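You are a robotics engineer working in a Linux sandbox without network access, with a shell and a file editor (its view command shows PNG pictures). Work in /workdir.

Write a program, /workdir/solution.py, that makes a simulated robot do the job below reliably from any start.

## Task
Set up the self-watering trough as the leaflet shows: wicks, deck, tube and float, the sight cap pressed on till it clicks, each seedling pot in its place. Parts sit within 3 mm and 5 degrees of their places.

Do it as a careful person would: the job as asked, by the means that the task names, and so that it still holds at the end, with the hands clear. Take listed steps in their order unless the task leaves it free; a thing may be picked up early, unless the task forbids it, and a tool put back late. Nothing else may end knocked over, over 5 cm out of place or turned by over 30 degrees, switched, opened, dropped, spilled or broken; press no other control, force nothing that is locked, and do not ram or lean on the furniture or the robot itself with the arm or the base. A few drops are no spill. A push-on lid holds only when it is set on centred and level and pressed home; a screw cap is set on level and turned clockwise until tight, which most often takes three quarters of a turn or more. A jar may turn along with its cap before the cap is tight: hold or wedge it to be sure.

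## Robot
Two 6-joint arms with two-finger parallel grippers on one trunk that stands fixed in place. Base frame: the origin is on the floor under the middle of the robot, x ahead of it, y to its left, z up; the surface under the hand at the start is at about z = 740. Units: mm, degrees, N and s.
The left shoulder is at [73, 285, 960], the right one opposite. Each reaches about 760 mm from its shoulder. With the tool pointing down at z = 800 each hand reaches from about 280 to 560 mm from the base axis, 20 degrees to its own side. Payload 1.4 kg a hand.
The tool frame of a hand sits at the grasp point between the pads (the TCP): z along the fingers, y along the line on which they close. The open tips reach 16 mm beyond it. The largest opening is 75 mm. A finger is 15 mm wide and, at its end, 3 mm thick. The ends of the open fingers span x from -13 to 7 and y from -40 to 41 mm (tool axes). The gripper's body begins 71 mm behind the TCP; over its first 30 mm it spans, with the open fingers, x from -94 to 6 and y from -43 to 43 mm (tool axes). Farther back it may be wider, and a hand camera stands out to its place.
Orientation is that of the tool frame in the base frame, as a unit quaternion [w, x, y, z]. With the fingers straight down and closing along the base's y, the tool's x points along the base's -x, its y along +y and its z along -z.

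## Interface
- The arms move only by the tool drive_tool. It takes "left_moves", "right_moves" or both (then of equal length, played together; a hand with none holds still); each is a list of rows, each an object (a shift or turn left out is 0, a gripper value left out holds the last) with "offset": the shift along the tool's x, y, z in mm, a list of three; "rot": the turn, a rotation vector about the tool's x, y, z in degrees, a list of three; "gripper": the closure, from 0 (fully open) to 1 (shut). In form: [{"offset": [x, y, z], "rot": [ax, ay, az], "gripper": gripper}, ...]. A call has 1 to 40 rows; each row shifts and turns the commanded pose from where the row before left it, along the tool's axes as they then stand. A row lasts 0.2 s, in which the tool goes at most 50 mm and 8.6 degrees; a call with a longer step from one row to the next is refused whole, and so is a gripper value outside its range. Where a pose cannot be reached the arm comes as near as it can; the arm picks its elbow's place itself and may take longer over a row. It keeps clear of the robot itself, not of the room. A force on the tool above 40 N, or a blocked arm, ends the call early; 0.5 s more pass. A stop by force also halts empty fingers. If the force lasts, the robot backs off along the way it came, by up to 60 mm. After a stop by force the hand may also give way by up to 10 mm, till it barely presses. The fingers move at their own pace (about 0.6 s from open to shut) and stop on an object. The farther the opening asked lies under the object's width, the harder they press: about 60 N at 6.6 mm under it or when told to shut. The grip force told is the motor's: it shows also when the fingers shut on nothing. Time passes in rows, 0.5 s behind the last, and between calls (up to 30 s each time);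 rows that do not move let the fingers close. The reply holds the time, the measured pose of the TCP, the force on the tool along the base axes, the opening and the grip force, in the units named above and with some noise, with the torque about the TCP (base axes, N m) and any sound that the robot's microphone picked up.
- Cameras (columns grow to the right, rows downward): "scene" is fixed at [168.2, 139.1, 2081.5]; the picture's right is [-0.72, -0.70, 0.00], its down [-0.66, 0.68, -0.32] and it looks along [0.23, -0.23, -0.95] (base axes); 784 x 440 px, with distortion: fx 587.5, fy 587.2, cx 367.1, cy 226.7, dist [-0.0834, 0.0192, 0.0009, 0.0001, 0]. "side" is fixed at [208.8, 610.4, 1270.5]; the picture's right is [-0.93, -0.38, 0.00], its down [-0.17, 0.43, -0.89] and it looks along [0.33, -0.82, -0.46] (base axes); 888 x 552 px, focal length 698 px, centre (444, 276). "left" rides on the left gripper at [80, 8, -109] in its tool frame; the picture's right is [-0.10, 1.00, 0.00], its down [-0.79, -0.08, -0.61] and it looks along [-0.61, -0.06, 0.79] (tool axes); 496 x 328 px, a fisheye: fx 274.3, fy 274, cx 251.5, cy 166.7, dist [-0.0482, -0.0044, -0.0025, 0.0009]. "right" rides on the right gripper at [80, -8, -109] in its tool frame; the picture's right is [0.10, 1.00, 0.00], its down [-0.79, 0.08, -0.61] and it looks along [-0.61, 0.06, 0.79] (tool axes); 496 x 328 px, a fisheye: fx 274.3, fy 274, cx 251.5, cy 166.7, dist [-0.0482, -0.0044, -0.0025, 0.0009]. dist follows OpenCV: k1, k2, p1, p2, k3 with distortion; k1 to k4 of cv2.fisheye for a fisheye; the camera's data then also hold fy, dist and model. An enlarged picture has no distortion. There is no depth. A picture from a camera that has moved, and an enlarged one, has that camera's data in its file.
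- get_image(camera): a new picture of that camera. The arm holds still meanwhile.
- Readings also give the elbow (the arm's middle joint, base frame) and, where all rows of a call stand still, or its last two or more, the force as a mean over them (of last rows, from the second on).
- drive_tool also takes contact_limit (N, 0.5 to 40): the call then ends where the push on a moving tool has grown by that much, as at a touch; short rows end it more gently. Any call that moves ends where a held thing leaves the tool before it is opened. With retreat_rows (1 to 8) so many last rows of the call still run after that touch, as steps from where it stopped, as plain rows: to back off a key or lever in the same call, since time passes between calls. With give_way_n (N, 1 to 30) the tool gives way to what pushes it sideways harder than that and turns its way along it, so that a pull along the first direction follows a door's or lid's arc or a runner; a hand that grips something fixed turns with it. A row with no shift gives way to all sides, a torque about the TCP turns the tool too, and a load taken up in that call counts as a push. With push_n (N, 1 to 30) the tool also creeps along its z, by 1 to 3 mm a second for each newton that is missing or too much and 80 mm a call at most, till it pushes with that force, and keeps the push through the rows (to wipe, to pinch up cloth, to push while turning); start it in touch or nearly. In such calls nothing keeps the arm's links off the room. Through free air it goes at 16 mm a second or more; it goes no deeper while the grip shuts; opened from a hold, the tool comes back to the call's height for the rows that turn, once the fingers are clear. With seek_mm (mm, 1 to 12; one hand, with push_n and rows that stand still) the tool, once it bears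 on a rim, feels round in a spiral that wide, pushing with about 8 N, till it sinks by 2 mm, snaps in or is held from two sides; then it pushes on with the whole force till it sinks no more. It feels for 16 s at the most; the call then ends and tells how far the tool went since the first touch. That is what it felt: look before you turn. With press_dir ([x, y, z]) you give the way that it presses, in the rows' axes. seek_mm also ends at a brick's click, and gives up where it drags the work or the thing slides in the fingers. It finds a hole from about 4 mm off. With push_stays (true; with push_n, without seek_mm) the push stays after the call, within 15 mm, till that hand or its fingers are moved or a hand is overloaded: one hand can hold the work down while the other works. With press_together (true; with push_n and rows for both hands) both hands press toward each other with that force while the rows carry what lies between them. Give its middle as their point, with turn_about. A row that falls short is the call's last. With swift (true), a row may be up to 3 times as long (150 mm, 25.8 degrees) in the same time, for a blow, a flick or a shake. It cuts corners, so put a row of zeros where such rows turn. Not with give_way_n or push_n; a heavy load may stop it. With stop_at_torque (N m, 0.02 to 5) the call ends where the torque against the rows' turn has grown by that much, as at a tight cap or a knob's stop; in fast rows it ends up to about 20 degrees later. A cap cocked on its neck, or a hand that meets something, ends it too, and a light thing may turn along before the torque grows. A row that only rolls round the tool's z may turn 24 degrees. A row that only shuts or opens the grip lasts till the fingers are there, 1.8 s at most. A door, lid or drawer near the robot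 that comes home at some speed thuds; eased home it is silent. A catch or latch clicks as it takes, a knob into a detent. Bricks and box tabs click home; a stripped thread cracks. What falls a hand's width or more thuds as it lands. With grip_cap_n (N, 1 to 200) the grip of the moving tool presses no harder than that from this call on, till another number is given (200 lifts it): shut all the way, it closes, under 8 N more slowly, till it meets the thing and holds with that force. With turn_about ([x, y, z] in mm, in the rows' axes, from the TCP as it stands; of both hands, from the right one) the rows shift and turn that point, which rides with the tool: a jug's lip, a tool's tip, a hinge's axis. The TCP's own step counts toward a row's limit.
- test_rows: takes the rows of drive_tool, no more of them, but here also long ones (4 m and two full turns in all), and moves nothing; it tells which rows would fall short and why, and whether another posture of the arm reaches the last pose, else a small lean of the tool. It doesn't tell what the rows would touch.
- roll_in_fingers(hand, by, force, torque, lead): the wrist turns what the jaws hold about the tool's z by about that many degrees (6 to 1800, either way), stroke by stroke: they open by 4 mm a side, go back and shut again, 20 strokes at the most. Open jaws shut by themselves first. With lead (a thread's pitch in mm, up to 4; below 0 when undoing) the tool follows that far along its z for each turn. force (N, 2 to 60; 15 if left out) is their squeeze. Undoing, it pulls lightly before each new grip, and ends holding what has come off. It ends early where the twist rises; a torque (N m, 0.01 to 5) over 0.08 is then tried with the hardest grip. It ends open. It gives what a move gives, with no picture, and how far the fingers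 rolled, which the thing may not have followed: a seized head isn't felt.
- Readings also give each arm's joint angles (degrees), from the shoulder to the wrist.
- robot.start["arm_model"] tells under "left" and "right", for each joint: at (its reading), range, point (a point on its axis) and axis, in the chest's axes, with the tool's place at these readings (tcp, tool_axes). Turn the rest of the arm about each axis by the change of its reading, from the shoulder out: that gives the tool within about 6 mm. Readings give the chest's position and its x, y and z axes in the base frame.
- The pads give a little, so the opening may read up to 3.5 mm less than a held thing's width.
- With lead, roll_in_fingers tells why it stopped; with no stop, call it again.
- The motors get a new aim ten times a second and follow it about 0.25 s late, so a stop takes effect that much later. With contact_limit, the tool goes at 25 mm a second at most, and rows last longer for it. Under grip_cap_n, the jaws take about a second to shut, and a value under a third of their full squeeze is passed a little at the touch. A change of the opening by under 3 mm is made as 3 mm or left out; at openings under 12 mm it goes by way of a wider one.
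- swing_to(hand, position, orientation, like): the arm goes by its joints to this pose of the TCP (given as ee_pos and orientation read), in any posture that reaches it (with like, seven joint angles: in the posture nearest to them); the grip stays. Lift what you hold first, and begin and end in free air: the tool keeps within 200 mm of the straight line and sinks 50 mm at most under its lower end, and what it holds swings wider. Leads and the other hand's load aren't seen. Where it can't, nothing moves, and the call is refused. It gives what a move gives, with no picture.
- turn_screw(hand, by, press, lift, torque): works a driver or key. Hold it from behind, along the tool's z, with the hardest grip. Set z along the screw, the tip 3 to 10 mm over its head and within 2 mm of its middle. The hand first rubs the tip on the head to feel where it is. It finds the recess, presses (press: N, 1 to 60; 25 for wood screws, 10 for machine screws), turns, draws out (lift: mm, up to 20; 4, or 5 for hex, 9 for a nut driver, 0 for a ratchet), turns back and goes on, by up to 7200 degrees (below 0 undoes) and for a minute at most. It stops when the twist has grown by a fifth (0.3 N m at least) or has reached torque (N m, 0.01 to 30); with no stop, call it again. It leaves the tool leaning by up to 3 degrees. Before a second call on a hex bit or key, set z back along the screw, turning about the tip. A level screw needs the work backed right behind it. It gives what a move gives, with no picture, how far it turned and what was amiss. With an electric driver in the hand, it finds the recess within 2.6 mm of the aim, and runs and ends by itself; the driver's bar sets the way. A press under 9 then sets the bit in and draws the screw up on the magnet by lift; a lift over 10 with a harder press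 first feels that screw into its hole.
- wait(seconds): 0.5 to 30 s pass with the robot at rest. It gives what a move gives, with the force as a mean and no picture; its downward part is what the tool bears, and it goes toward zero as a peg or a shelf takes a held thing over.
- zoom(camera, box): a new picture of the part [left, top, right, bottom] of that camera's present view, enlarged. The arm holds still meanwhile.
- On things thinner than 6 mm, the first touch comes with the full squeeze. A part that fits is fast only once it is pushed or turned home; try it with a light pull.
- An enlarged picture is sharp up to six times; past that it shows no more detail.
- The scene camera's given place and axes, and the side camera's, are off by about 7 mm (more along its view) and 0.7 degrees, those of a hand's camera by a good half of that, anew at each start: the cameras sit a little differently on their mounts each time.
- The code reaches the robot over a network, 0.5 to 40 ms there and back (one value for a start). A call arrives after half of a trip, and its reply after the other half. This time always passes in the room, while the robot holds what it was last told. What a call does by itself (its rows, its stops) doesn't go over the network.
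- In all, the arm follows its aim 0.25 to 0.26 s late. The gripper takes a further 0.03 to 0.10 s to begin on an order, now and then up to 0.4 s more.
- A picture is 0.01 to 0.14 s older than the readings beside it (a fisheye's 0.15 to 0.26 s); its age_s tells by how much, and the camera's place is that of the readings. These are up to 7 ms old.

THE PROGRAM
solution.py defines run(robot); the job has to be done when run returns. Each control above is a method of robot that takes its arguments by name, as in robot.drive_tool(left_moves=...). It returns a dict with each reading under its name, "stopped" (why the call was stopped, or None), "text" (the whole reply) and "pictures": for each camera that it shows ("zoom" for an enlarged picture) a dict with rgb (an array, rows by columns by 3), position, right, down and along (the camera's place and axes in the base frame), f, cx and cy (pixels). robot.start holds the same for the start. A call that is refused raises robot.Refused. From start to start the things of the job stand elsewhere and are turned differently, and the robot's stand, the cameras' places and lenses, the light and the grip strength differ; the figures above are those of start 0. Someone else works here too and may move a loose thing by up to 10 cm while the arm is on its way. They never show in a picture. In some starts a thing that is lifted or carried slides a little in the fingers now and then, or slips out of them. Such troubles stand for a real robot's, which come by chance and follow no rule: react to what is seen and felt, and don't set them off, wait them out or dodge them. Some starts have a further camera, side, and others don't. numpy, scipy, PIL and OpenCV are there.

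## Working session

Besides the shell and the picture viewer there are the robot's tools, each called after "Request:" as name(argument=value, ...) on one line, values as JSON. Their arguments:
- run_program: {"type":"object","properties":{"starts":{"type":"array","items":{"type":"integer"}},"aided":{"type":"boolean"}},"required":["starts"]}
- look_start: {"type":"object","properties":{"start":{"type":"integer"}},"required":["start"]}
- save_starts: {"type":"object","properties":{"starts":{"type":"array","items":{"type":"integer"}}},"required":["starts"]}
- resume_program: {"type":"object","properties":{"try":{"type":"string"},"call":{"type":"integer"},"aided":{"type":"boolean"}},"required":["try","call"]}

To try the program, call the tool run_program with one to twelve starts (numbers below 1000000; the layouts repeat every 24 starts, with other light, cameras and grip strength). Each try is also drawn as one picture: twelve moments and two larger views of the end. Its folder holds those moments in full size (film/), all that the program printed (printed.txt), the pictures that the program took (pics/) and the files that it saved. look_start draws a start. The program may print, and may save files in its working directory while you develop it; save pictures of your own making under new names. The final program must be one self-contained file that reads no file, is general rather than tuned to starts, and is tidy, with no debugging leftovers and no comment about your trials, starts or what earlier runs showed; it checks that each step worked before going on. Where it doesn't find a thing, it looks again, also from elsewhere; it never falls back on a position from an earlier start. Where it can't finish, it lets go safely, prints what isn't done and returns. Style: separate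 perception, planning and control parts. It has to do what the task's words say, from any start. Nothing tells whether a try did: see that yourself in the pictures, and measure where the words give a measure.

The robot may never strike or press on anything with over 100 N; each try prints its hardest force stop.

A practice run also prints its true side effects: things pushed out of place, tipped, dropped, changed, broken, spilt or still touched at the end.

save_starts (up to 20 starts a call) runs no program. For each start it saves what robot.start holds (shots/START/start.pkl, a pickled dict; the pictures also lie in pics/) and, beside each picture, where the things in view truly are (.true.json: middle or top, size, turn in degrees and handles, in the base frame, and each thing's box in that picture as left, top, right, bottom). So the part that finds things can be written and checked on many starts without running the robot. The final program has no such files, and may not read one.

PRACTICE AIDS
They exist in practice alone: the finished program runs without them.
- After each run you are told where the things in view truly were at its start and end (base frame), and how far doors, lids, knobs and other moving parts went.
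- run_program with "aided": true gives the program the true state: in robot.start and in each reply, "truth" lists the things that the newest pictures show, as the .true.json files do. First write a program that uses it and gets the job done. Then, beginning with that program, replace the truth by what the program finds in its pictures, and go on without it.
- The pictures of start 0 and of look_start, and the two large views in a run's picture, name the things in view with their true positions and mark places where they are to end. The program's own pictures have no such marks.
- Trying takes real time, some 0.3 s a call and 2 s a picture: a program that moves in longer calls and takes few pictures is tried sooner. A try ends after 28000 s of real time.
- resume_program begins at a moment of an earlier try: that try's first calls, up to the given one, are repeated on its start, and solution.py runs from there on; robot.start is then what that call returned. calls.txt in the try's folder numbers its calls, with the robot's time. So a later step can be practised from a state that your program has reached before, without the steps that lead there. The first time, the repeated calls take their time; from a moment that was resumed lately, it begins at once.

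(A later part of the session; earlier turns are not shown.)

```bash
cd /workdir; cat dev/log.py dev/vm.py; sed -n 120,249p src/b_parts.py
```

```text
import pickle as _pk, time as _time, traceback as _tb, io as _io, zlib as _zl, base64 as _b64
np.set_printoptions(precision=2,suppress=True,linewidth=200)
_F=open('out.txt','w'); _S=dict(n=0,calls=0,truth=[],job=None,t0=_time.time())
Hand.force=property(lambda s:np.array(s.reply[s.side+"_force"]))
def P(*a): print(*a,file=_F,flush=True)
def _dg(d): return d/np.r_[1,1,1,DEG,DEG,DEG]
_fit=fit_shape
def fit_shape(view,shape,T,cov,screens=(),blur=12):
    f=_fit(view,shape,T,cov,screens,blur); l=_S.get('last')
    if not l or not l[-1] or (f and f.count>=14 and f.score>l[-1].score+0.04): _S['last']=(view,shape,T,cov,screens,f)
    return f
_measure=Eyes.measure
def _m(self,hand,view,thing):
    _S['last']=None; before=thing.pose; T0,c0=self.belief.expect(hand.camera,thing); r=_measure(self,hand,view,thing)
    if _S['last']:
        _,shape,T,cov,screens,f=_S['last']; _S['n']+=1; n=_S['n']
        d=(hand.camera.pose[:3,:3]@(f.pose[:3,3]-T0[:3,3])) if f else None
        P(f"  m{n} c{view.call} {thing.kind.name}/{thing.state} {r}",f"n{f.count} found {f.found:.2f} score {f.score:.2f} sur {f.surprise(T0,c0):.0f} d {d} lean {angle_between(f.pose[:3,2],T0[:3,2]):.1f} at {thing.pose[:3,3].round()}" if f else '')
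        _pk.dump(dict(call=view.call,f=view.f,centre=view.centre,kind=thing.kind.name,T=T,cov=cov,fit=f and f.pose,gap=hand.gap,cam=hand.camera.pose,tool=hand.pose,
            screens=[(next((t.kind.name for t in self.bench.things if t.kind.shape is s),'hand'),p,g) for s,p,g in screens]),_M); _M.flush()
    else: P(f"  m- c{view.call} {thing.kind.name}/{thing.state} None")
    return r
_M=open('meas.pkl','wb')
Eyes.measure=_m
_zoom=Camera.zoom
def _z(self,*a):
    v=_zoom(self,*a); v.call=_S['calls']; open('zooms.txt','a').write(f'{v.call}\n'); return v
Camera.zoom=_z
def _trace(cls,name,fmt=lambda *a,**k:'',after=None):
    if not hasattr(cls,name): return
    f=getattr(cls,name)
    def g(self,*a,**k):
        if fmt: P(f"{name} [c{_S['calls']} {_time.time()-_S['t0']:.0f}s]",fmt(self,*a,**k))
        r=f(self,*a,**k)
        if after: P(f"   {name} c{_S['calls']} ->",r,after(self,*a,**k))
        return r
    setattr(cls,name,g)
def _tl(T): return f"az {heading(-T[:3,0]):.0f} tilt {-np.arctan2(T[2,0],-T[2,2])/DEG:.0f} at {T[:3,3].round()}"
def _rel(seat,thing):
    T=inv(seat.pose)@thing.pose; return f"rel {seat.pose[:3,:3]@T[:3,3]} off {seat.offset(thing):.2f} lean {seat.lean(thing):.1f}"
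_trace(Handler,'approach',lambda s,t,h:f"{t.kind.name} {h.hand.side} {_tl(h.take)} -> {_tl(h.leave)} {'seat' if h.target.seat else 'stop'}")
_trace(Handler,'take',lambda s,t,h:f"{t.kind.name} {h.hand.side} {_tl(h.take)} w {h.grasp.width} play {h.source.play}",lambda s,t,h:f"gap {h.hand.gap} slip {_dg(twist_between(inv(h.grasp.pose),t.local))}")
_trace(Handler,'insert',lambda s,h,si:f"{_tl(h.pose)} drop {si.drop:.0f} gap {h.gap}")
_trace(Handler,'set_down',lambda s,h,si:f"{_tl(h.pose)} gap {h.gap}")
_trace(Handler,'look_in',None,lambda s,h,se:_rel(se,h.held))
_trace(Handler,'lower',None,lambda s,h,se,z,w=0:f"to {z} w{w} {_rel(se,h.held)} F {h.force}")
_trace(Hand,'bear',None,lambda s,st,p:f"load {st[-1][1]} miss {apply(s.pose,p)-apply(st[-1][0],p)} turn {_dg(twist_between(st[-1][0],s.pose))[3:]} F {s.force}")
_trace(Handler,'sits',None,lambda s,h,v,t:f"{t.kind.name} {_rel(t.place,t)}")
_trace(Eyes,'find_fingers',None,lambda s,h:h.side)
_trace(Handler,'sight',lambda s,h,t:t.kind.name)
_trace(Eyes,'search',None,lambda s,h,t,p,*a:f'{t.kind.name} round {p} at {t.middle} axis {t.pose[:3,2]}')
_trace(Handler,'release',lambda s,h,si:f"F {h.force}")
_trace(Eyes,'survey',after=lambda s:[t.kind.name for t in s.bench.things if t.state=='lost'])
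_settle=Hand.settle
def _st(self,pose,*a,**k):
    c=_S['calls']; r=_settle(self,pose,*a,**k); d=twist_between(self.pose,pose)
    P(f"    settle {_S['calls']-c} left {self.pose[:3,:3]@d[:3]} {np.linalg.norm(d[3:])/DEG:.1f} F {self.force}")
    return r
Hand.settle=_st
_D=open('drive.pkl','wb')
_drive=Hand.drive
def _dr(self,path,*a,**k):
    q0=self.model.solve(self.tool.told)[0]; r=_drive(self,path,*a,**k)
    _pk.dump(dict(call=_S['calls'],side=self.side,q0=q0,goal=path[-1],n=len(path),told=self.tool.told,aim=self.aim,lead=self.lead.state.copy(),force=self.force,torque=self.reply[self.side+'_torque'],k=k),_D); _D.flush()
    if not r and not self.reply['stopped']: P('   SHORT',_S['calls'],self.reply['text'][-300:])
    return r
Hand.drive=_dr
class _Rob:
    def __init__(s,r): s.r=r; s.start=r.start; s.Refused=r.Refused
    def __getattr__(s,n):
        def call(**k):
            _S['calls']+=1; r=getattr(s.r,n)(**k)
            if r.get('stopped'): P('   STOP',_S['calls'],r['stopped'])
            odd=[l for l in r['text'].split('\n') if not l.startswith(('time:','left_','right_','chest ','left joints','right joints','stops so far')) and l.strip()]
            if odd and n!='zoom': P('   TEXT',_S['calls'],odd)
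            if r.get('truth'): _S['truth']=r['truth']
            return r
        return call
_KINDS={k.name:k for k in (TROUGH,LEAFLET,BLOCK,WICK,DECK,TUBE,FLOAT,CAP,*POTS.values())}
_CLS={c.__name__:c for c in list(globals().values()) if isinstance(c,type)}
class _Pk(_pk.Pickler):
    def persistent_id(s,o):
        if isinstance(o,Kind): return ('kind',o.name)
        if isinstance(o,_Rob): return ('rob',)
        if isinstance(o,type) and _CLS.get(o.__name__) is o and o.__module__==Job.__module__: return ('cls',o.__name__)
        if isinstance(o,View): return ('view',o.f,o.centre,o.told,o.size)
        if o is _S['rob'].Refused: return ('refused',)
        if isinstance(o,np.ndarray) and o.size>1e6 and o.dtype==np.float32: return ('field',np.minimum(o,250).astype(np.uint8).tobytes(),o.shape)
        if isinstance(o,np.ndarray) and o.ndim==3 and o.dtype==np.uint8: return ('pic',o.shape)
class _Un(_pk.Unpickler):
    def persistent_load(s,p):
        if p[0]=='field': return np.frombuffer(p[1],np.uint8).reshape(p[2]).astype(np.float32)
        if p[0]=='refused': return _S['rob'].Refused
        if p[0]=='view':
            v=View.__new__(View); v.f,v.centre,v.told,v.size=p[1:]; return v
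        if p[0]=='pic': return np.zeros(p[1],np.uint8)
        return {'kind':lambda:_KINDS[p[1]],'rob':lambda:_S['rob'],'cls':lambda:_CLS[p[1]],'none':lambda:None}[p[0]]()
def checkpoint(tag):
    b=_io.BytesIO(); _Pk(b).dump((_S['job'],_S['calls'])); open(f"ck{_S['calls']}",'wb').write(_zl.compress(b.getvalue())); P('CHECKPOINT',_S['calls'],tag)
def _ck(cls,name):
    f=getattr(cls,name)
    def g(self,*a,**k):
        checkpoint(name); return f(self,*a,**k)
    setattr(cls,name,g)
_ck(Job,'advance')
_init=Job.__init__
def _ji(self,robot): _init(self,robot); _S['job']=self
Job.__init__=_ji
_run=run
_print=print
def print(*a,**k):
    if 'file' not in k: _print('!!',*a,file=_F,flush=True)
    _print(*a,**k)
STATE=None
def resumed(job): job.work(); job.finish()
def run(robot):
    _S['rob']=_Rob(robot)
    try:
        if STATE:
            _S['job'],_S['calls']=_Un(_io.BytesIO(_zl.decompress(_b64.b64decode(STATE)))).load(); resumed(_S['job'])
        else: _run(_S['rob'])
    except Exception: P(_tb.format_exc()); _print(_tb.format_exc()[-400:])
    P('END',_S['calls'],round(_time.time()-_S['t0']),'s, cpu',round(_time.process_time()),'MB',__import__('resource').getrusage(0).ru_maxrss//1024)
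from lib import *
def stream(p):
    f=open(p,'rb'); L=[]
    while True:
        try: L.append(pickle.load(f))
        except EOFError: return L
KINDS={k.name:k for k in (TROUGH,LEAFLET,BLOCK,WICK,DECK,TUBE,FLOAT,CAP,*POTS.values())}
def rundir(r): return sorted(glob.glob(f'/workdir/runs/{r}*'))[0]
def getview(run,call):
    d=rundir(run); calls=[int(l.split()[0]) for l in open(d+'/calls.txt') if 'zoom' in l]; files=sorted(glob.glob(d+'/pics/*_zoom.png'),key=lambda f:int(os.path.basename(f).split('_')[0]))
    if os.path.exists(d+'/zooms.txt'): calls=[int(x) for x in open(d+'/zooms.txt')]
    p=files[calls.index(call)-len(calls)][:-4]; j=json.load(open(p+'.json')); j['rgb']=cv2.imread(p+'.png')[:,:,::-1].copy(); return View(j)
def scr(m): return [(hand_shape(round(m['gap']*2)/2) if n=='hand' else KINDS[n].shape,p,g) for n,p,g in m['screens']]
def meas(run): return stream(rundir(run)+'/meas.pkl')
if __name__=='__main__':
    run=sys.argv[1]; M=meas(run); ims=[]
    for c in sys.argv[2:]:
        raw=c.endswith('r'); c=int(c.rstrip('r')); v=getview(run,c); im=draw(v,[],gain=1.4)
        for m in M:
            if m['call']==c and not raw:
                for T,col in((m['T'],(255,120,0)),(m['fit'],(0,255,0))):
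                    if T is not None:
                        for p in Samples(v,KINDS[m['kind']].shape,T,scr(m)).pixels: cv2.circle(im,tuple(np.round(p*16).astype(int)),18,col,-1,cv2.LINE_AA,4)
        cv2.putText(im,str(c),(5,18),0,0.6,(0,255,255),2); ims.append(im)
    grid(ims,min(3,len(ims)))


def finger_points(gap, side):
    """Corners of one finger's convex pieces in the tool frame."""
    pieces = [[(x, y, z) for z, back, thick in part for x in (6.3, back) for y in (0, thick)]
              for part in (FINGER[:3], FINGER[2:])]
    return [(np.array(piece, float) + (0, gap / 2, 0)) * (1, side, 1) for piece in pieces]


@functools.lru_cache(None)
def hand_shape(gap):
    """The fingers and the gripper's body as solids that hide things from the hand's camera."""
    s = Shape().bound((-40, 0, -60), 150)
    for side in (1, -1):
        for piece in finger_points(gap, side):
            s.solid(hull(piece))
    return s.solid(box((-94, 8), (-46, 46), (-101, -56)))


def hand_balls(gap):
    """Balls (x, y, z, radius) in the tool frame that outline the fingers, the body and the camera."""
    z, back, thick = np.array(FINGER).T
    balls = []
    for level in (16, 11, 6, 1, -5, -11, -17, -23, -30, -37, -44, -51, -57):
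        x0, y1 = np.interp(-level, -z, back), np.interp(-level, -z, thick)
        across = np.linspace(x0, 6.3, int(np.ceil((6.3 - x0) / 12)) + 1)
        corners = [(x, y1) for x in across] + [(x0, 0), (6.3, 0)]
        balls += [(x, side * (gap / 2 + y), level, max(0, -level - 20) / 12) for x, y in corners for side in (1, -1)]
    balls += [(x, y, -76, 17) for x in (-82, -56, -30, -4) for y in (-32, 0, 32)]
    balls += [(x, 0, -117, 12) for x in (5, 25, 45, 62)] + [(85, -7, -116, 21), (85, 7, -116, 21)]
    return np.array(balls + [(-44, 0, -110, 34), (-44, 0, -160, 36)], float)


class Grasp:
    """A way to hold a part: the tool's pose in the part's frame and the width between the pads."""

    PAD = np.array([0.0, 0.0, 10.0])      # the middle of the pads' bearing part, in the tool frame

    def __init__(self, R, height, width, penalty):
        self.pose, self.width, self.penalty = frame(R, height * UP - R @ self.PAD), width, penalty


def side_grasps(height, width, tilts, best=20, penalty=0.0, azimuths=(0,)):
    """Grasps with the pads on a part's sides; tilts far from the `best` one cost more."""
    return [Grasp(tool_rotation(azimuth, tilt), height, width, penalty + ((abs(tilt) - best) / 25) ** 2)
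            for azimuth in azimuths for tilt in tilts]


def cross_grasps(height, width):
    """For a part that lies: the fingers point across its axis rather than along it."""
    tilts = (60, 65, 70, 90, 105, 120, 130, 140, -40, -45, -50, -60, -75, -90, -105, -120)
    return side_grasps(height, width, tilts, 90, 0.5)


def end_grasps(length, penalty):
    """For a part that lies: a pad on each of its ends."""
    return [Grasp(about(0, turn), length / 2, length, penalty) for turn in (90, -90)]


class Kind:
    """What the program knows of a sort of part.

    `steps` are the (radius, top) of a round part, which may spin freely about its axis;
    `slabs` are the (x, y, half length, half width, top) of the others.
    Where the ends differ but look nearly alike, `pivots` are the points of its axis about which they may be confused.
    """

    def __init__(self, name, shape, grasps=(), steps=(), slabs=(), squeeze=15,
                 reversible=False, pivots=(), far_shape=None):
        self.name, self.shape, self.grasps, self.squeeze = name, shape, grasps, squeeze
        self.steps, self.slabs, self.pivots, self.round = steps, slabs, pivots, bool(steps)
        self.reversible = reversible                 # either end will do
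        self.far_shape = far_shape or shape          # how it looks to the scene camera
        self.height = max(row[-1] for row in steps or slabs)
        self.radius = max([r for r, _ in steps] + [np.hypot(abs(x) + a, abs(y) + b) for x, y, a, b, _ in slabs])
        self.spare = max(10.5 - self.radius, 0)      # a thin part that lies is held higher, for the fingertips' sake

    def lookalikes(self, T):
        """The poses in which the part, with its ends changed over, looks much as it does at pose T."""
        return [turned_about(T, pivot, 180) for pivot in self.pivots]

    def prisms(self, T):
        """Upright prisms (x, y, yaw, half length, half width, rounding, top) that enclose the part at pose T."""
        rows = [(*apply(T, (x, y, 0))[:2], heading(T[:3, 0]), a, b, 0, T[2, 3] + top) for x, y, a, b, top in self.slabs]
        lean = np.hypot(*T[:2, 2])
        for r, top in self.steps:
            ends = apply(T, [(0, 0, 0), (0, 0, top)])
            half = max(top * lean / 2 - 0.6 * r * lean, 0)
            rows.append((*ends.mean(0)[:2], heading(T[:3, 2]), half, 0, r, ends[:, 2].max() + r * lean))
        return rows

    def corners(self):
        """Points whose hull encloses the part."""
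        if self.round:
            return np.vstack([ring_points(r, z, n=12) for r, top in self.steps for z in (0, top)])
        return np.array([(x + i * a, y + j * b, z) for x, y, a, b, top in self.slabs
                         for i in (1, -1) for j in (1, -1) for z in (0, top)], float)

    def balls(self):
        """Balls that outline the part in its own frame."""
        if self.round:
            r, top = self.steps[0]
            return np.array([(0, 0, z, r) for z in np.linspace(r, max(top - r, r), 5)], float)
        _, _, a, b, _ = self.slabs[0]
        return np.array([(x, y, 3, 3) for x in np.linspace(3 - a, a - 3, 19) for y in np.linspace(3 - b, b - 3, 5)])


UPRIGHT = (0, 8, 15, 22, 29, 35, 40, 45, 50, 55)
WALLS = [(0, 0, 135, 40, SOCKET_TOP)] + [
    wall for s in (1, -1) for wall in ((0, 38 * s, 135, 2, RIM), (133 * s, 0, 2, 40, RIM),
                                       (0, 36 * s, 135, 4, LEDGE), (131 * s, 0, 4, 40, LEDGE))]
TROUGH = Kind("trough", trough_shape(), slabs=WALLS, pivots=[0])
LEAFLET = Kind("leaflet", leaflet_shape(), slabs=[(0, 67, 210, 67, 0), (0, LEAFLET_DEPTH, 210, 0, LEAFLET_TOP)])
BLOCK = Kind("parts block", block_shape(), slabs=[(0, 0, 115, 22, 17)])
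WICK = Kind("wick", wick_shape().pale(33), side_grasps(22, 14, UPRIGHT) + side_grasps(28, 14, UPRIGHT, penalty=0.7)
            + side_grasps(31, 14, UPRIGHT[4:], penalty=3) + cross_grasps(26, 14) + end_grasps(36, 2),
            steps=[(7, 36)], reversible=True, far_shape=wick_shape())
DECK = Kind("deck", deck_shape(), side_grasps(16, 12, UPRIGHT, azimuths=(90, -90))
            + side_grasps(17, 32, (-15, 0, 10, 20, 30, 40), 10, 8, (0, 180)),
            slabs=[(0, 0, 129, 34, PLATE), (0, 0, 6, 16, 29)], squeeze=40, pivots=[0])
TUBE = Kind("tube", tube_shape(), side_grasps(58, 24, UPRIGHT) + cross_grasps(55, 24),
            steps=[(12, 70)], squeeze=25, reversible=True)
FLOAT = Kind("float", float_shape(), side_grasps(76, 13, UPRIGHT) + cross_grasps(76, 13), steps=[(8, 88)])
CAP = Kind("sight cap", cap_shape(0.74), side_grasps(28, 26.5, UPRIGHT + (60, 65, 70), 35)
           + side_grasps(38, 26.5, (45, 50, 55), 35, 0.5) + cross_grasps(28, 26.5)[3:] + end_grasps(50, 2),
           steps=[(15, 50)], squeeze=35, pivots=[25, 5.5], far_shape=cap_shape(3.4))
POTS = {colour: Kind(colour + " pot", pot_shape(colour), side_grasps(43, 50, UPRIGHT) + cross_grasps(41, 50),
                     steps=[(25, 50), (20, 94)], squeeze=20) for colour in POT_SEATS}
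```

```bash
cd /workdir; cp solution.py cache/solution_048.py; python3 dev/build.py dev/log.py
```

```text
(no output)
```

Request:
run_program(starts=[472359])

```text
start 472359: the program ran to its end; ended at 702 s after 419 calls; force stops 0; side effects: none; picture: runs/049_start472359/film.png
truly, at the start (base frame, mm): watering trough middle [574.0, -131.0, 771.0], turned -95.0 degrees; clay wick middle [489.0, -196.0, 758.0], turned -80.0 degrees; clay wick middle [350.0, -158.0, 758.0], turned -115.0 degrees; clay wick middle [492.0, -10.0, 758.0], turned -89.0 degrees; pot deck middle [482.0, 161.0, 754.0], turned 156.0 degrees; level tube middle [448.0, -330.0, 775.0], turned -167.0 degrees; level float middle [408.0, -113.0, 789.0], turned -90.0 degrees; pink seedling pot middle [362.0, -277.0, 787.0], turned 146.0 degrees; yellow seedling pot middle [480.0, -66.0, 787.0], turned 87.0 degrees; blue seedling pot middle [462.0, -449.0, 787.0], turned -115.0 degrees; sight cap middle [561.0, -322.0, 755.0], turned -67.0 degrees; parts block middle [408.0, -70.0, 748.0], turned -90.0 degrees; filter screen middle [488.0, -515.0, 757.0], turned -90.0 degrees; valve wheel middle [398.0, -565.0, 753.0], turned -90.0 degrees; filter bowl middle [583.0, -530.0, 767.0], turned -90.0 degrees
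truly, at the end (base frame, mm): watering trough middle [576.0, -130.0, 771.0], turned -94.0 degrees; clay wick middle [579.0, -90.0, 766.0], turned -74.0 degrees; clay wick middle [573.0, -170.0, 766.0], turned -137.0 degrees; clay wick middle [583.0, -32.0, 766.0], turned -53.0 degrees; pot deck middle [575.0, -131.0, 804.0], turned -94.0 degrees; level tube middle [569.0, -229.0, 783.0], turned -155.0 degrees; level float middle [569.0, -228.0, 792.0], turned -114.0 degrees; pink seedling pot middle [581.0, -32.0, 812.0], turned 156.0 degrees; yellow seedling pot middle [579.0, -91.0, 812.0], turned 107.0 degrees; blue seedling pot middle [572.0, -171.0, 812.0], turned -45.0 degrees; sight cap middle [569.0, -229.0, 835.0], turned 167.0 degrees; valve wheel middle [398.0, -565.0, 753.0], turned -90.0 degrees; pressure gauge middle [408.0, -650.0, 755.0], turned -65.0 degrees; plant carton right bottom flap middle [386.0, 635.0, 744.0], turned to -0.0 degrees (shut 90.0, open 0.0); plant carton back bottom flap middle [382.0, 670.0, 751.0], turned to 0.0 degrees (shut 90.0, open 0.0)
truly, parts that move: plant carton back bottom flap turns from 90 (shut) to 0 (open) degrees: 0 at the start, 0 to 0 on the way, 0 at the end; plant carton right bottom flap turns from 90 (shut) to 0 (open) degrees: -0 at the start, -0 to -0 on the way, -0 at the end
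Trouble: the sight cap may have been moved
Trouble: the fingers didn't close well on the sight cap
Trouble: the fingers didn't close well on the sight cap
Trouble: the fingers didn't close well on the sight cap
The trough is set up.
```

```bash
cd /workdir; grep -n "sight cap\|!!\|survey\|CHECK" runs/049_start472359/out.txt | cut -c1-190 | head -90
```

```text
5:CHECKPOINT 10 advance
6:survey [c10 13s] 
7:   survey c14 -> None []
15:CHECKPOINT 17 advance
19:  m6 c19 sight cap/loose False n93 found 0.40 score 0.27 sur 11 d [ 1.24 -9.83  0.89] lean 3.4 at [ 554. -303.  755.]
23:!! Trouble: the sight cap may have been moved
24:CHECKPOINT 19 advance
25:survey [c20 72s] 
26:   survey c24 -> None []
30:  m11 c27 sight cap/loose False n98 found 0.44 score 0.29 sur 8 d [ 2.27 -8.65  1.31] lean 3.2 at [ 555. -303.  755.]
42:CHECKPOINT 35 advance
58:CHECKPOINT 48 advance
74:CHECKPOINT 58 advance
90:CHECKPOINT 71 advance
118:CHECKPOINT 90 advance
137:CHECKPOINT 102 advance
149:CHECKPOINT 112 advance
156:CHECKPOINT 121 advance
169:CHECKPOINT 132 advance
190:CHECKPOINT 149 advance
194:  m72 c151 sight cap/loose False n109 found 0.47 score 0.28 sur 9 d [  3.5  -10.79   0.18] lean 2.5 at [ 555. -301.  755.]
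206:CHECKPOINT 162 advance
234:CHECKPOINT 182 advance
249:CHECKPOINT 190 advance
267:CHECKPOINT 203 advance
268:approach [c203 386s] sight cap right az -88 tilt 0 at [ 541. -275.  766.] -> az -30 tilt -0 at [364. 102. 765.] stop
271:  m105 c206 sight cap/loose True n43 found 0.72 score 0.54 sur 0 d [-0.55 -1.11  0.01] lean 1.0 at [ 554. -302.  755.]
272:take [c206 404s] sight cap right az -88 tilt -1 at [ 540. -276.  766.] w 26.5 play 7.857142857142858
273:  m- c208 sight cap/loose None
275:  m- c209 sight cap/loose None
285:  m- c214 sight cap/loose None
287:  m- c215 sight cap/loose None
292:!! Trouble: the fingers didn't close well on the sight cap
293:CHECKPOINT 222 advance
294:survey [c223 440s] 
295:   survey c227 -> None []
296:approach [c227 465s] sight cap right az -88 tilt -0 at [ 541. -275.  766.] -> az -30 tilt -0 at [364. 102. 765.] stop
306:  m109 c231 sight cap/loose True n33 found 0.70 score 0.54 sur 4 d [ 2.86 -1.07  0.55] lean 5.0 at [ 555. -302.  755.]
307:take [c231 496s] sight cap right az -93 tilt 2 at [ 544. -274.  765.] w 26.5 play 7.857142857142858
308:  m- c233 sight cap/loose None
310:  m- c234 sight cap/loose None
313:  m- c238 sight cap/loose None
315:  m- c239 sight cap/loose None
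318:!! Trouble: the fingers didn't close well on the sight cap
319:CHECKPOINT 243 advance
320:survey [c244 531s] 
321:   survey c248 -> None []
322:approach [c248 556s] sight cap right az -88 tilt -0 at [ 541. -275.  766.] -> az -30 tilt -0 at [364. 102. 765.] stop
325:  m113 c250 sight cap/loose True n37 found 0.76 score 0.53 sur 4 d [-1.71 -0.13 -0.82] lean 5.1 at [ 554. -301.  755.]
326:take [c250 585s] sight cap right az -93 tilt 2 at [ 542. -274.  765.] w 26.5 play 7.857142857142858
327:  m- c252 sight cap/loose None
329:  m- c253 sight cap/loose None
332:  m- c259 sight cap/loose None
334:  m- c260 sight cap/loose None
337:!! Trouble: the fingers didn't close well on the sight cap
338:CHECKPOINT 268 advance
339:survey [c269 619s] 
340:   survey c273 -> None []
341:approach [c273 646s] sight cap right az -67 tilt -1 at [ 546. -286.  765.] -> az -30 tilt -0 at [364. 102. 765.] stop
343:  m116 c276 sight cap/loose True n149 found 0.75 score 0.51 sur 3 d [-2.62  1.68  0.84] lean 3.4 at [ 552. -300.  755.]
345:take [c276 670s] sight cap right az -67 tilt -2 at [ 562. -327.  764.] w 26.5 play 7.0
346:  m118 c278 sight cap/loose True n149 found 0.87 score 0.63 sur 2 d [ 2.07 -2.28  1.21] lean 0.1 at [ 552. -301.  755.]
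349:  m119 c282 sight cap/loose True n147 found 0.84 score 0.63 sur 1 d [ 1.62 -0.55  0.55] lean 0.1 at [ 552. -301.  755.]
353:CHECKPOINT 284 advance
355:  m120 c286 sight cap/held True n143 found 0.97 score 0.69 sur 4 d [-0.06  0.1   2.22] lean 0.1 at [ 429. -253.  787.]
360:CHECKPOINT 291 advance
361:approach [c291 695s] sight cap right az -60 tilt -35 at [ 446. -282.  763.] -> az 1 tilt 51 at [ 565. -230.  842.] seat
363:  m121 c293 sight cap/loose True n117 found 0.93 score 0.63 sur 3 d [2.92 0.97 2.66] lean 2.8 at [ 431. -253.  756.]
367:take [c293 700s] sight cap right az -61 tilt -37 at [ 450. -282.  763.] w 26.5 play 7.0
368:  m124 c295 sight cap/loose True n117 found 0.96 score 0.68 sur 2 d [-1.95  0.02  0.76] lean 0.7 at [ 433. -252.  756.]
371:  m125 c298 sight cap/loose True n115 found 0.95 score 0.70 sur 1 d [-1.41  0.16  0.74] lean 0.3 at [ 433. -252.  756.]
375:CHECKPOINT 301 advance
377:  m126 c303 sight cap/held True n103 found 0.99 score 0.78 sur 2 d [-0.86  0.36  0.49] lean 0.8 at [ 566. -231.  840.]
383:  m129 c308 sight cap/held True n103 found 0.95 score 0.76 sur 0 d [-0.1   0.03  0.05] lean 0.1 at [ 565. -232.  834.]
388:  m131 c311 sight cap/held True n103 found 0.93 score 0.74 sur 0 d [-0.06  0.    0.  ] lean 0.0 at [ 568. -231.  835.]
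394:  m134 c314 sight cap/held True n95 found 0.93 score 0.74 sur 0 d [-0.07  0.01  0.04] lean 0.1 at [ 571. -230.  819.]
399:  m137 c318 sight cap/held True n96 found 0.95 score 0.75 sur 0 d [-0.03 -0.    0.03] lean 0.1 at [ 571. -231.  820.]
405:  m138 c322 sight cap/held True n73 found 1.00 score 0.81 sur 0 d [-0.01  0.   -0.  ] lean 0.0 at [ 568. -231.  809.]
411:  m139 c324 sight cap/held True n70 found 0.99 score 0.80 sur 0 d [ 0.12 -0.07  0.02] lean 0.2 at [ 568. -232.  810.]
417:  m141 c328 sight cap/seated True n87 found 0.87 score 0.57 sur 1 d [-0.22 -0.62 -0.07] lean 0.4 at [ 567. -232.  807.]
418:   sits c328 -> True sight cap rel [-0.2  -0.59 -0.07] off 0.62 lean 0.4
419:CHECKPOINT 328 advance
433:CHECKPOINT 339 advance
453:CHECKPOINT 354 advance
466:CHECKPOINT 367 advance
498:CHECKPOINT 390 advance
510:CHECKPOINT 403 advance
526:CHECKPOINT 416 advance
539:  m189 c418 sight cap/seated True n106 found 0.87 score 0.56 sur 1 d [ 0.05  0.15 -0.33] lean 0.2 at [ 566. -230.  809.]
540:   sits c418 -> True sight cap rel [-0.09 -0.49 -0.35] off 0.49 lean 0.2
```

```bash
cd /workdir; sed -n 105,333p src/a_geometry.py; cat dev/sv5.py dev/svall.sh dev/lib.py
```

```text
def blend(A, B, s):
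    """The pose at the share s of the way from A to B."""
    return twisted(A, s * twist_between(A, B))


def flat_pose(x, y, z, yaw=0.0):
    return frame(about(2, yaw), (x, y, z))


def heading(v):
    return np.arctan2(v[1], v[0]) / DEG


def direction(angle):
    return np.array([np.cos(angle * DEG), np.sin(angle * DEG), 0.0])


def angle_between(a, b):
    return np.arccos(np.clip(unit(a) @ unit(b), -1, 1)) / DEG


def turn_onto(a, b):
    """The smallest rotation that takes direction a to direction b."""
    return rot(unit(np.cross(a, b)) * angle_between(a, b) * DEG)


def tool_rotation(azimuth, tilt):
    """Fingers down and closing level; the hand's camera faces `azimuth`, the tips lean that way by `tilt`."""
    return about(2, azimuth) @ about(1, -np.asarray(tilt)) @ np.diag([-1.0, 1.0, -1.0])


def hull(points):
    """Planes (outward normal, offset) of the convex hull of the points."""
    return np.unique(np.round(ConvexHull(points).equations, 5), axis=0)


def box(xs, ys, zs):
    return hull(list(itertools.product(xs, ys, zs)))


def ring_points(r, z, x=0.0, n=20):
    a = np.arange(n) * 2 * np.pi / n
    return np.c_[x + r * np.cos(a), r * np.sin(a), np.full(n, z)]


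def drum(r0, z0, r1, z1, x=0.0):
    """Planes of an upright cone between two circles."""
    return hull(np.vstack([ring_points(r0, z0, x), ring_points(r1, z1, x)]))


def ray_span(planes, start, step, grow):
    """Where the rays start + s * step enter and leave a convex solid that is grown by `grow`."""
    gap = grow - (start @ planes[:, :3].T + planes[:, 3])
    rate = step @ planes[:, :3].T
    rate = np.where(np.abs(rate) < 1e-9, 1e-9, rate)
    s = gap / rate
    return np.where(rate < 0, s, -np.inf).max(1), np.where(rate > 0, s, np.inf).min(1)


class Arm:
    """Kinematics of one arm. Joint angles turn the same way for both arms here."""

    SHOULDER, UPPER, FORE, WRIST = (20, 0, 0), (0, 0, 264), (245, 0, 60), (0, 0, -74)
    TOOL = np.array([44.0, 0.0, 166.3])
    FLIP = np.diag([-1.0, 1.0, -1.0])
    LEAST_BEND = 10      # the elbow is never stretched farther
    STIFFNESS = np.array([80e3, 80e3, 80e3, 10e3, 10e3, 10e3]) * DEG      # N mm for a degree

    def __init__(self, model, chest):
        self.base = np.array([*model["point"][0][:2], model["point"][1][2]]) + chest
        self.sign = np.sign(model["axis"][0][2])
        self.limits = np.sort([self.angles(end) for end in np.array(model["range"]).T], axis=0)

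    def adjusted(self, shift, offsets):
        """The same arm with its base shifted and the zeros of its joints offset."""
        arm = copy.copy(self)
        arm.base, arm.limits = self.base + shift, self.limits + offsets
        return arm

    def angles(self, reading):
        """The six moving joints' angles from a reading of seven."""
        q = np.asarray(reading, float)[[0, 1, 3, 4, 5, 6]] - (0, 0, 0, 0, 90, 0)
        return q * (self.sign, 1, 1, 1, self.sign, self.sign)

    def chain(self, q):
        """The tool's pose, and a point and the axis of each joint."""
        turn = about(2, q[..., 0])
        pitch = turn @ about(1, q[..., 1] + q[..., 2] + q[..., 3] - 180)
        shoulder = self.base + turn @ self.SHOULDER
        elbow = shoulder + turn @ about(1, q[..., 1]) @ self.UPPER
        bend = elbow + turn @ about(1, q[..., 1] + q[..., 2] - 90) @ self.FORE
        wrist = bend + pitch @ self.WRIST
        R = pitch @ about(0, -q[..., 4]) @ about(2, -q[..., 5]) @ self.FLIP
        points = [np.broadcast_to(self.base, wrist.shape), shoulder, elbow, bend, wrist, wrist]
        axes = [turn[..., 2], turn[..., 1], turn[..., 1], turn[..., 1], -pitch[..., 0], R[..., 2]]
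        return frame(R, wrist + R @ self.TOOL), np.stack(points, -2), np.stack(axes, -2)

    def pose(self, q):
        return self.chain(np.asarray(q, float))[0]

    def jacobian(self, q):
        """The tool's twist, along its own axes, for a degree of each joint."""
        T, points, axes = self.chain(q)
        return np.vstack([T[:3, :3].T @ np.cross(axes, T[:3, 3] - points).T, T[:3, :3].T @ axes.T]) * DEG

    def solve(self, T):
        """Joint angles for tool poses, and how many degrees they keep from the limits (below 0: out of reach)."""
        R = T[..., :3, :3]
        wrist = T[..., :3, 3] - R @ self.TOOL - self.base
        q1 = np.arctan2(wrist[..., 1], wrist[..., 0]) / DEG
        M = about(2, -q1) @ R @ self.FLIP
        pitch = np.arctan2(M[..., 0, 2], M[..., 2, 2]) / DEG
        q5 = np.arcsin(np.clip(M[..., 1, 2], -1, 1)) / DEG
        q6 = -np.arctan2(M[..., 1, 0], M[..., 1, 1]) / DEG
        link = about(1, pitch) @ self.WRIST
        r = np.hypot(wrist[..., 0], wrist[..., 1]) - self.SHOULDER[0] - link[..., 0]
        z = wrist[..., 2] - link[..., 2]
        upper, fore, span = self.UPPER[2], np.linalg.norm(self.FORE), np.hypot(r, z)
        cosine = (span ** 2 - upper ** 2 - fore ** 2) / (2 * upper * fore)
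        bent = np.arccos(np.clip(cosine, -1, np.cos(self.LEAST_BEND * DEG)))
        q2 = (np.arctan2(r, z) - np.arctan2(fore * np.sin(bent), upper + fore * np.cos(bent))) / DEG
        q3 = (bent + np.arctan2(self.FORE[2], self.FORE[0])) / DEG
        q = np.stack([q1, q2, q3, pitch + 180 - q2 - q3, q5, q6], -1)
        slack = np.minimum(q - self.limits[0], self.limits[1] - q).min(-1)
        return q, np.minimum(slack, (upper + fore - span - 3) / 2)


class Shape:
    """A rigid thing: convex solids with holes, and the edges by which it is seen.

    An edge's cue is a weighting of log red, green and blue that is higher on the edge's
    `inside`; a cue of zeros stands for a change of any kind. An edge with a `facing`
    counts only for cameras on that side of it.
    """

    def __init__(self):
        self.solids = []
        self.cones = []
        self.edges = np.zeros((0, 15))
        self.centre, self.radius = np.zeros(3), 0.0

    def solid(self, planes, *holes):
        self.solids.append((planes, holes))
        return self

    def bound(self, centre, radius):
        """Sets the ball that encloses the shape."""
        self.centre, self.radius = np.array(centre, float), radius
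        return self

    def _add(self, points, *rest):
        parts = [np.broadcast_to(np.asarray(a, float), points.shape) for a in (points, *rest)]
        self.edges = np.vstack([self.edges, np.hstack(parts)])

    def line(self, a, b, inside, cue, step=6.0, facing=(0, 0, 0)):
        a, b = np.array(a, float), np.array(b, float)
        n = max(2, int(round(np.linalg.norm(b - a) / step)))
        self._add(a + np.outer((np.arange(n) + 0.5) / n, b - a), unit(b - a), inside, cue, facing)

    def rectangle(self, hx, hy, z, inside, cue, step=6.0, facing=(0, 0)):
        """A level rectangle; `inside` and `facing` are given as (outward, upward)."""
        for out, half, spacing in (((0, hy, 0), (hx, 0, 0), step), ((hx, 0, 0), (0, hy, 0), step / 2)):
            for middle in (np.array(out), -np.array(out)):
                sides = [unit(middle) * v[0] + UP * v[1] for v in (inside, facing)]
                self.line(middle - half + UP * z, middle + half + UP * z, sides[0], cue, spacing, sides[1])

    def circle(self, r, z, inside, cue, x=0.0, n=24, facing=(0, 0)):
        """A level circle; `inside` and `facing` are given as (outward, upward)."""
        out = ring_points(1.0, 0.0, n=n)
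        self._add(out * r + (x, 0, z), np.cross(UP, out), out * inside[0] + UP * inside[1], cue,
                  out * facing[0] + UP * facing[1])

    def turned(self, profile, cue, *holes):
        """A body of revolution with the (radius, height) corners given from below, seen by its outline."""
        corners = np.array([(0, profile[0][1]), *profile, (0, profile[-1][1])], float)
        runs = unit(np.diff(corners, axis=0))
        normals = runs[:, ::-1] * (1, -1)
        for (r0, z0), (r1, z1) in zip(profile, profile[1:]):
            if z1 > z0:
                self.solid(drum(r0, z0, r1, z1), *holes)
                self.cones.append((r0, z0, r1, z1, np.array(cue, float), int(np.clip((z1 - z0) / 2, 1, 14))))
        for (r, z), below, above, run in zip(profile, normals, normals[1:], runs[1:]):
            if below @ run < 0:
                for away in (below, above):
                    self.circle(r, z, -below - above, cue, n=int(np.clip(3 * r, 24, 48)), facing=-away)
        return self

    def pale(self, above):
        """The edges above this height may show as a change of any kind."""
        self.edges[self.edges[:, 2] > above, 9:12] = 0
        self.cones = [(r0, z0, r1, z1, cue * (z0 <= above), n) for r0, z0, r1, z1, cue, n in self.cones]
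        return self

    def edges_from(self, eye):
        """Edge samples as rows (point, tangent, inside, cue) for a camera at `eye`."""
        rows = [self.edges[((eye - self.edges[:, :3]) * self.edges[:, 12:]).sum(1) >= 0, :12]]
        for r0, z0, r1, z1, cue, n in self.cones:
            slope = (r1 - r0) / (z1 - z0)
            c = (r0 + slope * (eye[2] - z0)) / max(np.hypot(eye[0], eye[1]), 1e-6)
            if abs(c) >= 0.98:
                continue
            s = (np.arange(n)[:, None] + 0.5) / n
            for side in (1, -1):
                out = direction(heading(eye) + side * np.arccos(c) / DEG)
                points = out * (r0 + s * (r1 - r0)) + UP * (z0 + s * (z1 - z0))
                rows.append(np.hstack([points, np.tile(np.r_[unit(out * slope + UP), -out, cue], (n, 1))]))
        return np.vstack(rows)

    def hides(self, points, eye, grow):
        """Which of the points the shape hides from the eye (both in the shape's frame)."""
        step = eye - points
        s = np.clip(((self.centre - points) * step).sum(1) / (step * step).sum(1), 0, 1)
        near = np.linalg.norm(points + s[:, None] * step - self.centre, axis=1) < self.radius + max(grow, 0)
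        hidden = np.zeros(len(points), bool)
        for planes, holes in self.solids:
            k = np.flatnonzero(near & ~hidden)
            if not len(k):
                break
            a, b = ray_span(planes, points[k], step[k], grow)
            a, b = np.maximum(a, 0), np.minimum(b, 1)
            hit = a < b
            for hole in holes:
                c, d = ray_span(hole, points[k], step[k], -grow)
                hit &= (c > a) | (d < b)
            hidden[k] = hit
        return hidden


from vm import *
from common import truth
from sv import truth_pose
import time
KN={'watering trough':TROUGH,'trough leaflet':LEAFLET,'pot deck':DECK,'parts block':BLOCK,'level float':FLOAT,'pink seedling pot':POTS['pink'],'yellow seedling pot':POTS['yellow'],'blue seedling pot':POTS['blue'],'level tube':TUBE,'clay wick':WICK,'sight cap':CAP}
def tiles_of(run):
    files=sorted(glob.glob(rundir(run)+'/pics/*_zoom.png'),key=lambda f:int(os.path.basename(f).split('_')[0])); out=[]
    for f in files:
        j=json.load(open(f[:-4]+'.json'))
        if j['position'][2]>1500: j['rgb']=cv2.imread(f)[:,:,::-1].copy(); out.append(View(j))
        elif out: break
    return out
def setup(run):
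    s=int(rundir(run).split('start')[-1]); st=pickle.load(open(f'/workdir/shots/{s%24}/start.pkl','rb')); arms=[]
    for side in('left','right'):
        a=Arm(st['arm_model'][side],np.array(st['chest position'])); T,p,_=a.chain(np.array([80*np.sign(a.base[1]),-5,95,75,0,0.])); arms.append(np.vstack([p[:5],T[:3,3]]))
    return plan_view(tiles_of(run)),arms,truth(s%24)
if __name__=='__main__':
  for run in sys.argv[1:]:
    t0=time.time(); v,arms,tr=setup(run); B=Bench(); eye=Node(B.belief,None,v.told,variances((7,7,12),0.7))
    S=B.survey(eye,v,arms); C=Clutter(S); out=[]; d0=np.zeros(3)
    for t in B.things:
        Ts=[truth_pose(x) for x in tr if KN.get(x['name']) is t.kind]
        if t.state=='lost': out.append(t.kind.name+' LOST'); continue
        if not Ts or t.kind is LEAFLET: continue
        T=min(Ts,key=lambda T:np.linalg.norm((T-t.pose)[:3,3])); d=(t.pose-T)[:3,3]
        if t.kind is TROUGH: d0=d; out.append(f'off {d0.round()}')
        a=angle_between(T[:3,2],t.pose[:3,2]) if t.kind.round else angle_between(T[:3,0],t.pose[:3,0])
        if t.kind is BLOCK: a=min(a,180-a)
        if np.linalg.norm(d-d0)>9 or a>5: out.append(f'{t.kind.name} {(d-d0).round()} {a:.0f}')
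    print(run,'; '.join(out),f'front {C.front-[250,250,300,250,250,200,350,300,350,250,350,250,200,300,250,300,200,300,300,350,350,300,200,300][int(run.split("start")[-1])%24]:.0f}',flush=True)
    im=v.rgb[:,:,::-1].copy(); uu,vv=np.meshgrid(np.arange(v.size[0]),np.arange(v.size[1])); 
    X=np.stack([CORNER[0]+uu*PIXEL,CORNER[1]-vv*PIXEL,0*uu+TABLE+30],-1); m=(C.distance(X.reshape(-1,3))==0).reshape(uu.shape)
    im[m]=im[m]//2+np.array([0,0,120],np.uint8); m=~C.on_table(X)&~m; im[m]=im[m]//2+np.array([120,0,0],np.uint8)
    for t in B.standing():
        cv2.polylines(im,[cv2.convexHull(np.rint(S.pixels(apply(t.pose,t.kind.corners()))).astype(np.int32))],True,(0,255,255),1)
    cv2.imwrite(f'/tmp/sv{run}.png',im)
#!/bin/bash
cd /workdir/dev; printf '%s\n' "$@" | OMP_NUM_THREADS=1 xargs -P2 -n1 python3 sv5.py
import glob,os,sys,pickle,json
_src=''.join(open(f).read() for f in sorted(glob.glob('/workdir/src/*.py')))
open('/tmp/whole.py','w').write(_src)
exec(compile(_src,'/tmp/whole.py','exec'))
np.set_printoptions(precision=2,suppress=True,linewidth=200)
def draw(view,items,scale=1,screens=(),gain=1.0):
    im=np.clip(view.rgb[:,:,::-1]*float(gain),0,255).astype(np.uint8)
    im=cv2.resize(im,None,fx=scale,fy=scale,interpolation=cv2.INTER_CUBIC)
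    for shape,T,col in items:
        s=Samples(view,shape,T,screens)
        for p in s.pixels: cv2.circle(im,tuple(np.round(((p+0.5)*scale-0.5)*16).astype(int)),12,col,-1,cv2.LINE_AA,4)
    return im
def grid(ims,n,out='/workdir/v/a.png'):
    h=max(i.shape[0] for i in ims); w=max(i.shape[1] for i in ims)
    ims=[cv2.copyMakeBorder(i,0,h-i.shape[0],0,w-i.shape[1],0) for i in ims]
    while len(ims)%n: ims.append(np.zeros((h,w,3),np.uint8))
    cv2.imwrite(out,np.vstack([np.hstack(ims[i:i+n]) for i in range(0,len(ims),n)]))
def q2R(q): return Rotation.from_quat([q[1],q[2],q[3],q[0]]).as_matrix()
def adj(T):
    R,t=T[:3,:3],T[:3,3]; K=np.array([[0,-t[2],t[1]],[t[2],0,-t[0]],[-t[1],t[0],0]])
    return np.block([[R,K@R],[np.zeros((3,3)),R]])
```

```bash
cd /workdir/dev; cat > t57.py <<'E'
from sv5 import *
run=sys.argv[1]
v,arms,tr=setup(run); B=Bench(); eye=Node(B.belief,None,v.told,variances((7,7,12),0.7))
oc=Survey.candidates
def c(self,kind,*a):
    r=oc(self,kind,*a)
    if kind is CAP:
        for f in sorted(r,key=lambda f:-f.score-f.found)[:10]:
            p=self.eye@f.pose; print(p[:3,3].round(),round(heading(p[:3,2])),f'n{f.count} seen {f.seen:.2f} found {f.found:.2f} score {f.score:.2f}')
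    return r
Survey.candidates=c
S=B.survey(eye,v,arms)
T=[truth_pose(x) for x in tr if x['name']=='sight cap'][0]; print('true',T[:3,3],heading(T[:3,2]))
E
python3 t57.py 049_start472359; python3 t57.py 048_start472359;  python3 t57.py 046_start472359; grep -n "def viewpoints" -A32 ../src/f_plan.py
```

```text
[ 550. -315.  751.] 112 n58 seen 0.39 found 0.66 score 0.48
[ 555. -331.  738.] 112 n94 seen 0.65 found 0.66 score 0.38
[ 550. -313.  754.] -67 n175 seen 1.00 found 0.60 score 0.34
[ 551. -321.  739.] -67 n175 seen 1.00 found 0.58 score 0.33
[ 397. -590.  755.] 86 n141 seen 1.00 found 0.55 score 0.33
[ 535. -281.  737.] -67 n65 seen 0.39 found 0.46 score 0.28
[ 398. -564.  756.] -92 n171 seen 1.00 found 0.46 score 0.26
[ 583. -523.  759.] -93 n175 seen 1.00 found 0.39 score 0.22
[ 574. -663.  754.] 105 n143 seen 1.00 found 0.38 score 0.21
[ 574. -524.  759.] -59 n171 seen 1.00 found 0.36 score 0.22
true [ 551.24 -299.    755.87] -67.0
[ 550. -315.  751.] 112 n58 seen 0.39 found 0.66 score 0.48
[ 555. -331.  738.] 112 n94 seen 0.65 found 0.66 score 0.38
[ 550. -313.  754.] -67 n175 seen 1.00 found 0.60 score 0.34
[ 551. -321.  739.] -67 n175 seen 1.00 found 0.58 score 0.33
[ 397. -590.  755.] 86 n141 seen 1.00 found 0.55 score 0.33
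[ 535. -281.  737.] -67 n65 seen 0.39 found 0.46 score 0.28
[ 399. -564.  756.] -92 n171 seen 1.00 found 0.46 score 0.26
[ 584. -550.  748.] 96 n141 seen 1.00 found 0.43 score 0.27
[ 583. -523.  759.] -94 n175 seen 1.00 found 0.38 score 0.23
[ 574. -663.  754.] 105 n143 seen 1.00 found 0.38 score 0.21
true [ 551.24 -299.    755.87] -67.0
[ 550. -315.  751.] 112 n58 seen 0.39 found 0.66 score 0.47
[ 555. -331.  738.] 112 n94 seen 0.65 found 0.66 score 0.38
[ 550. -313.  754.] -67 n175 seen 1.00 found 0.60 score 0.34
[ 551. -321.  739.] -67 n175 seen 1.00 found 0.58 score 0.33
[ 397. -590.  755.] 86 n141 seen 1.00 found 0.55 score 0.33
[ 535. -281.  737.] -67 n65 seen 0.39 found 0.46 score 0.28
[ 398. -564.  756.] -92 n171 seen 1.00 found 0.46 score 0.26
[ 584. -550.  748.] 96 n141 seen 1.00 found 0.43 score 0.27
[ 574. -663.  754.] 105 n143 seen 1.00 found 0.39 score 0.21
[ 398. -552.  772.] -87 n175 seen 1.00 found 0.39 score 0.20
true [ 551.24 -299.    755.87] -67.0
297:    def viewpoints(self, hands, points, distance, *without):
298-        """Up to three (hand, tool pose) from which a camera sees the points from different sides; the best first."""
299-        room, target, views = self.room(), points.mean(0), []
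300-        turn, tilt, slope, farther = np.array(list(itertools.product(
301-            (0, 45, -45, 90, -90), range(-15, 60, 5), (0.45, 0.2), (1, 1.2, 1.45)))).T
302-        for hand in hands:
303-            R = tool_rotation(heading(target - hand.arm.base) + turn, tilt)
304-            sights = unit(R[:, :, 2] - slope[:, None] * R[:, :, 0])
305-            eyes = target - sights * distance * farther[:, None]
306-            poses = frame(R, eyes - R @ hand.camera.local[:3, 3])
307-            q, slack = hand.arm.solve(poses)
308-            slant = np.arccos(-sights[:, 2]) / DEG
309-            costs = (slant / 35) ** 2 + np.abs(turn) / 120 + 2 * farther - 2 * slope + (q[:, 4] / 45) ** 2
310-            good = np.flatnonzero(slack > 5)
311-            good = good[np.argsort(costs[good])[:120]]
312-            views += [(costs[i] + 8 * self.bench.hidden_share(points, eyes[i], without), sights[i], hand, poses[i])
313-                      for i in good[room.arm_clearance(hand.arm, q[good], hand_balls(FULL_GAP)) >= FAR]]
314-        chosen = []
315-        for view in sorted(views, key=lambda v: v[0]):
316-            if len(chosen) < 3 and all(angle_between(view[1], other[1]) > 20 for other in chosen):
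317-                chosen.append(view)
318-        return [view[2:] for view in chosen]
319-
320-    def search_places(self, thing):
321-        """Where to look for a lost thing: where it was last, at the trough, and then all over the table."""
322-        grid = np.array([(x, y, TABLE) for x in range(330, 760, 140) for y in range(-640, 641, 160)], float)
323-        ends = [apply(self.bench.trough.pose, (x, 0, 0)) for x in (-60, 60) if self.bench.trough.state == "loose"]
324-        first = np.mean(ends or grid, axis=0) if thing.last_seen is None else np.r_[thing.last_seen[:2], TABLE]
325-        places = [(np.linalg.norm(p - first) - 200, p) for p in ends] + [(np.linalg.norm(p - first), p) for p in grid]
326-        return [first] + [p for _, p in sorted(places, key=lambda place: place[0])]
327-
328-    def _margin(self, things, hops):
329-        """How far the hands keep from the things at the ends of the hops."""
```

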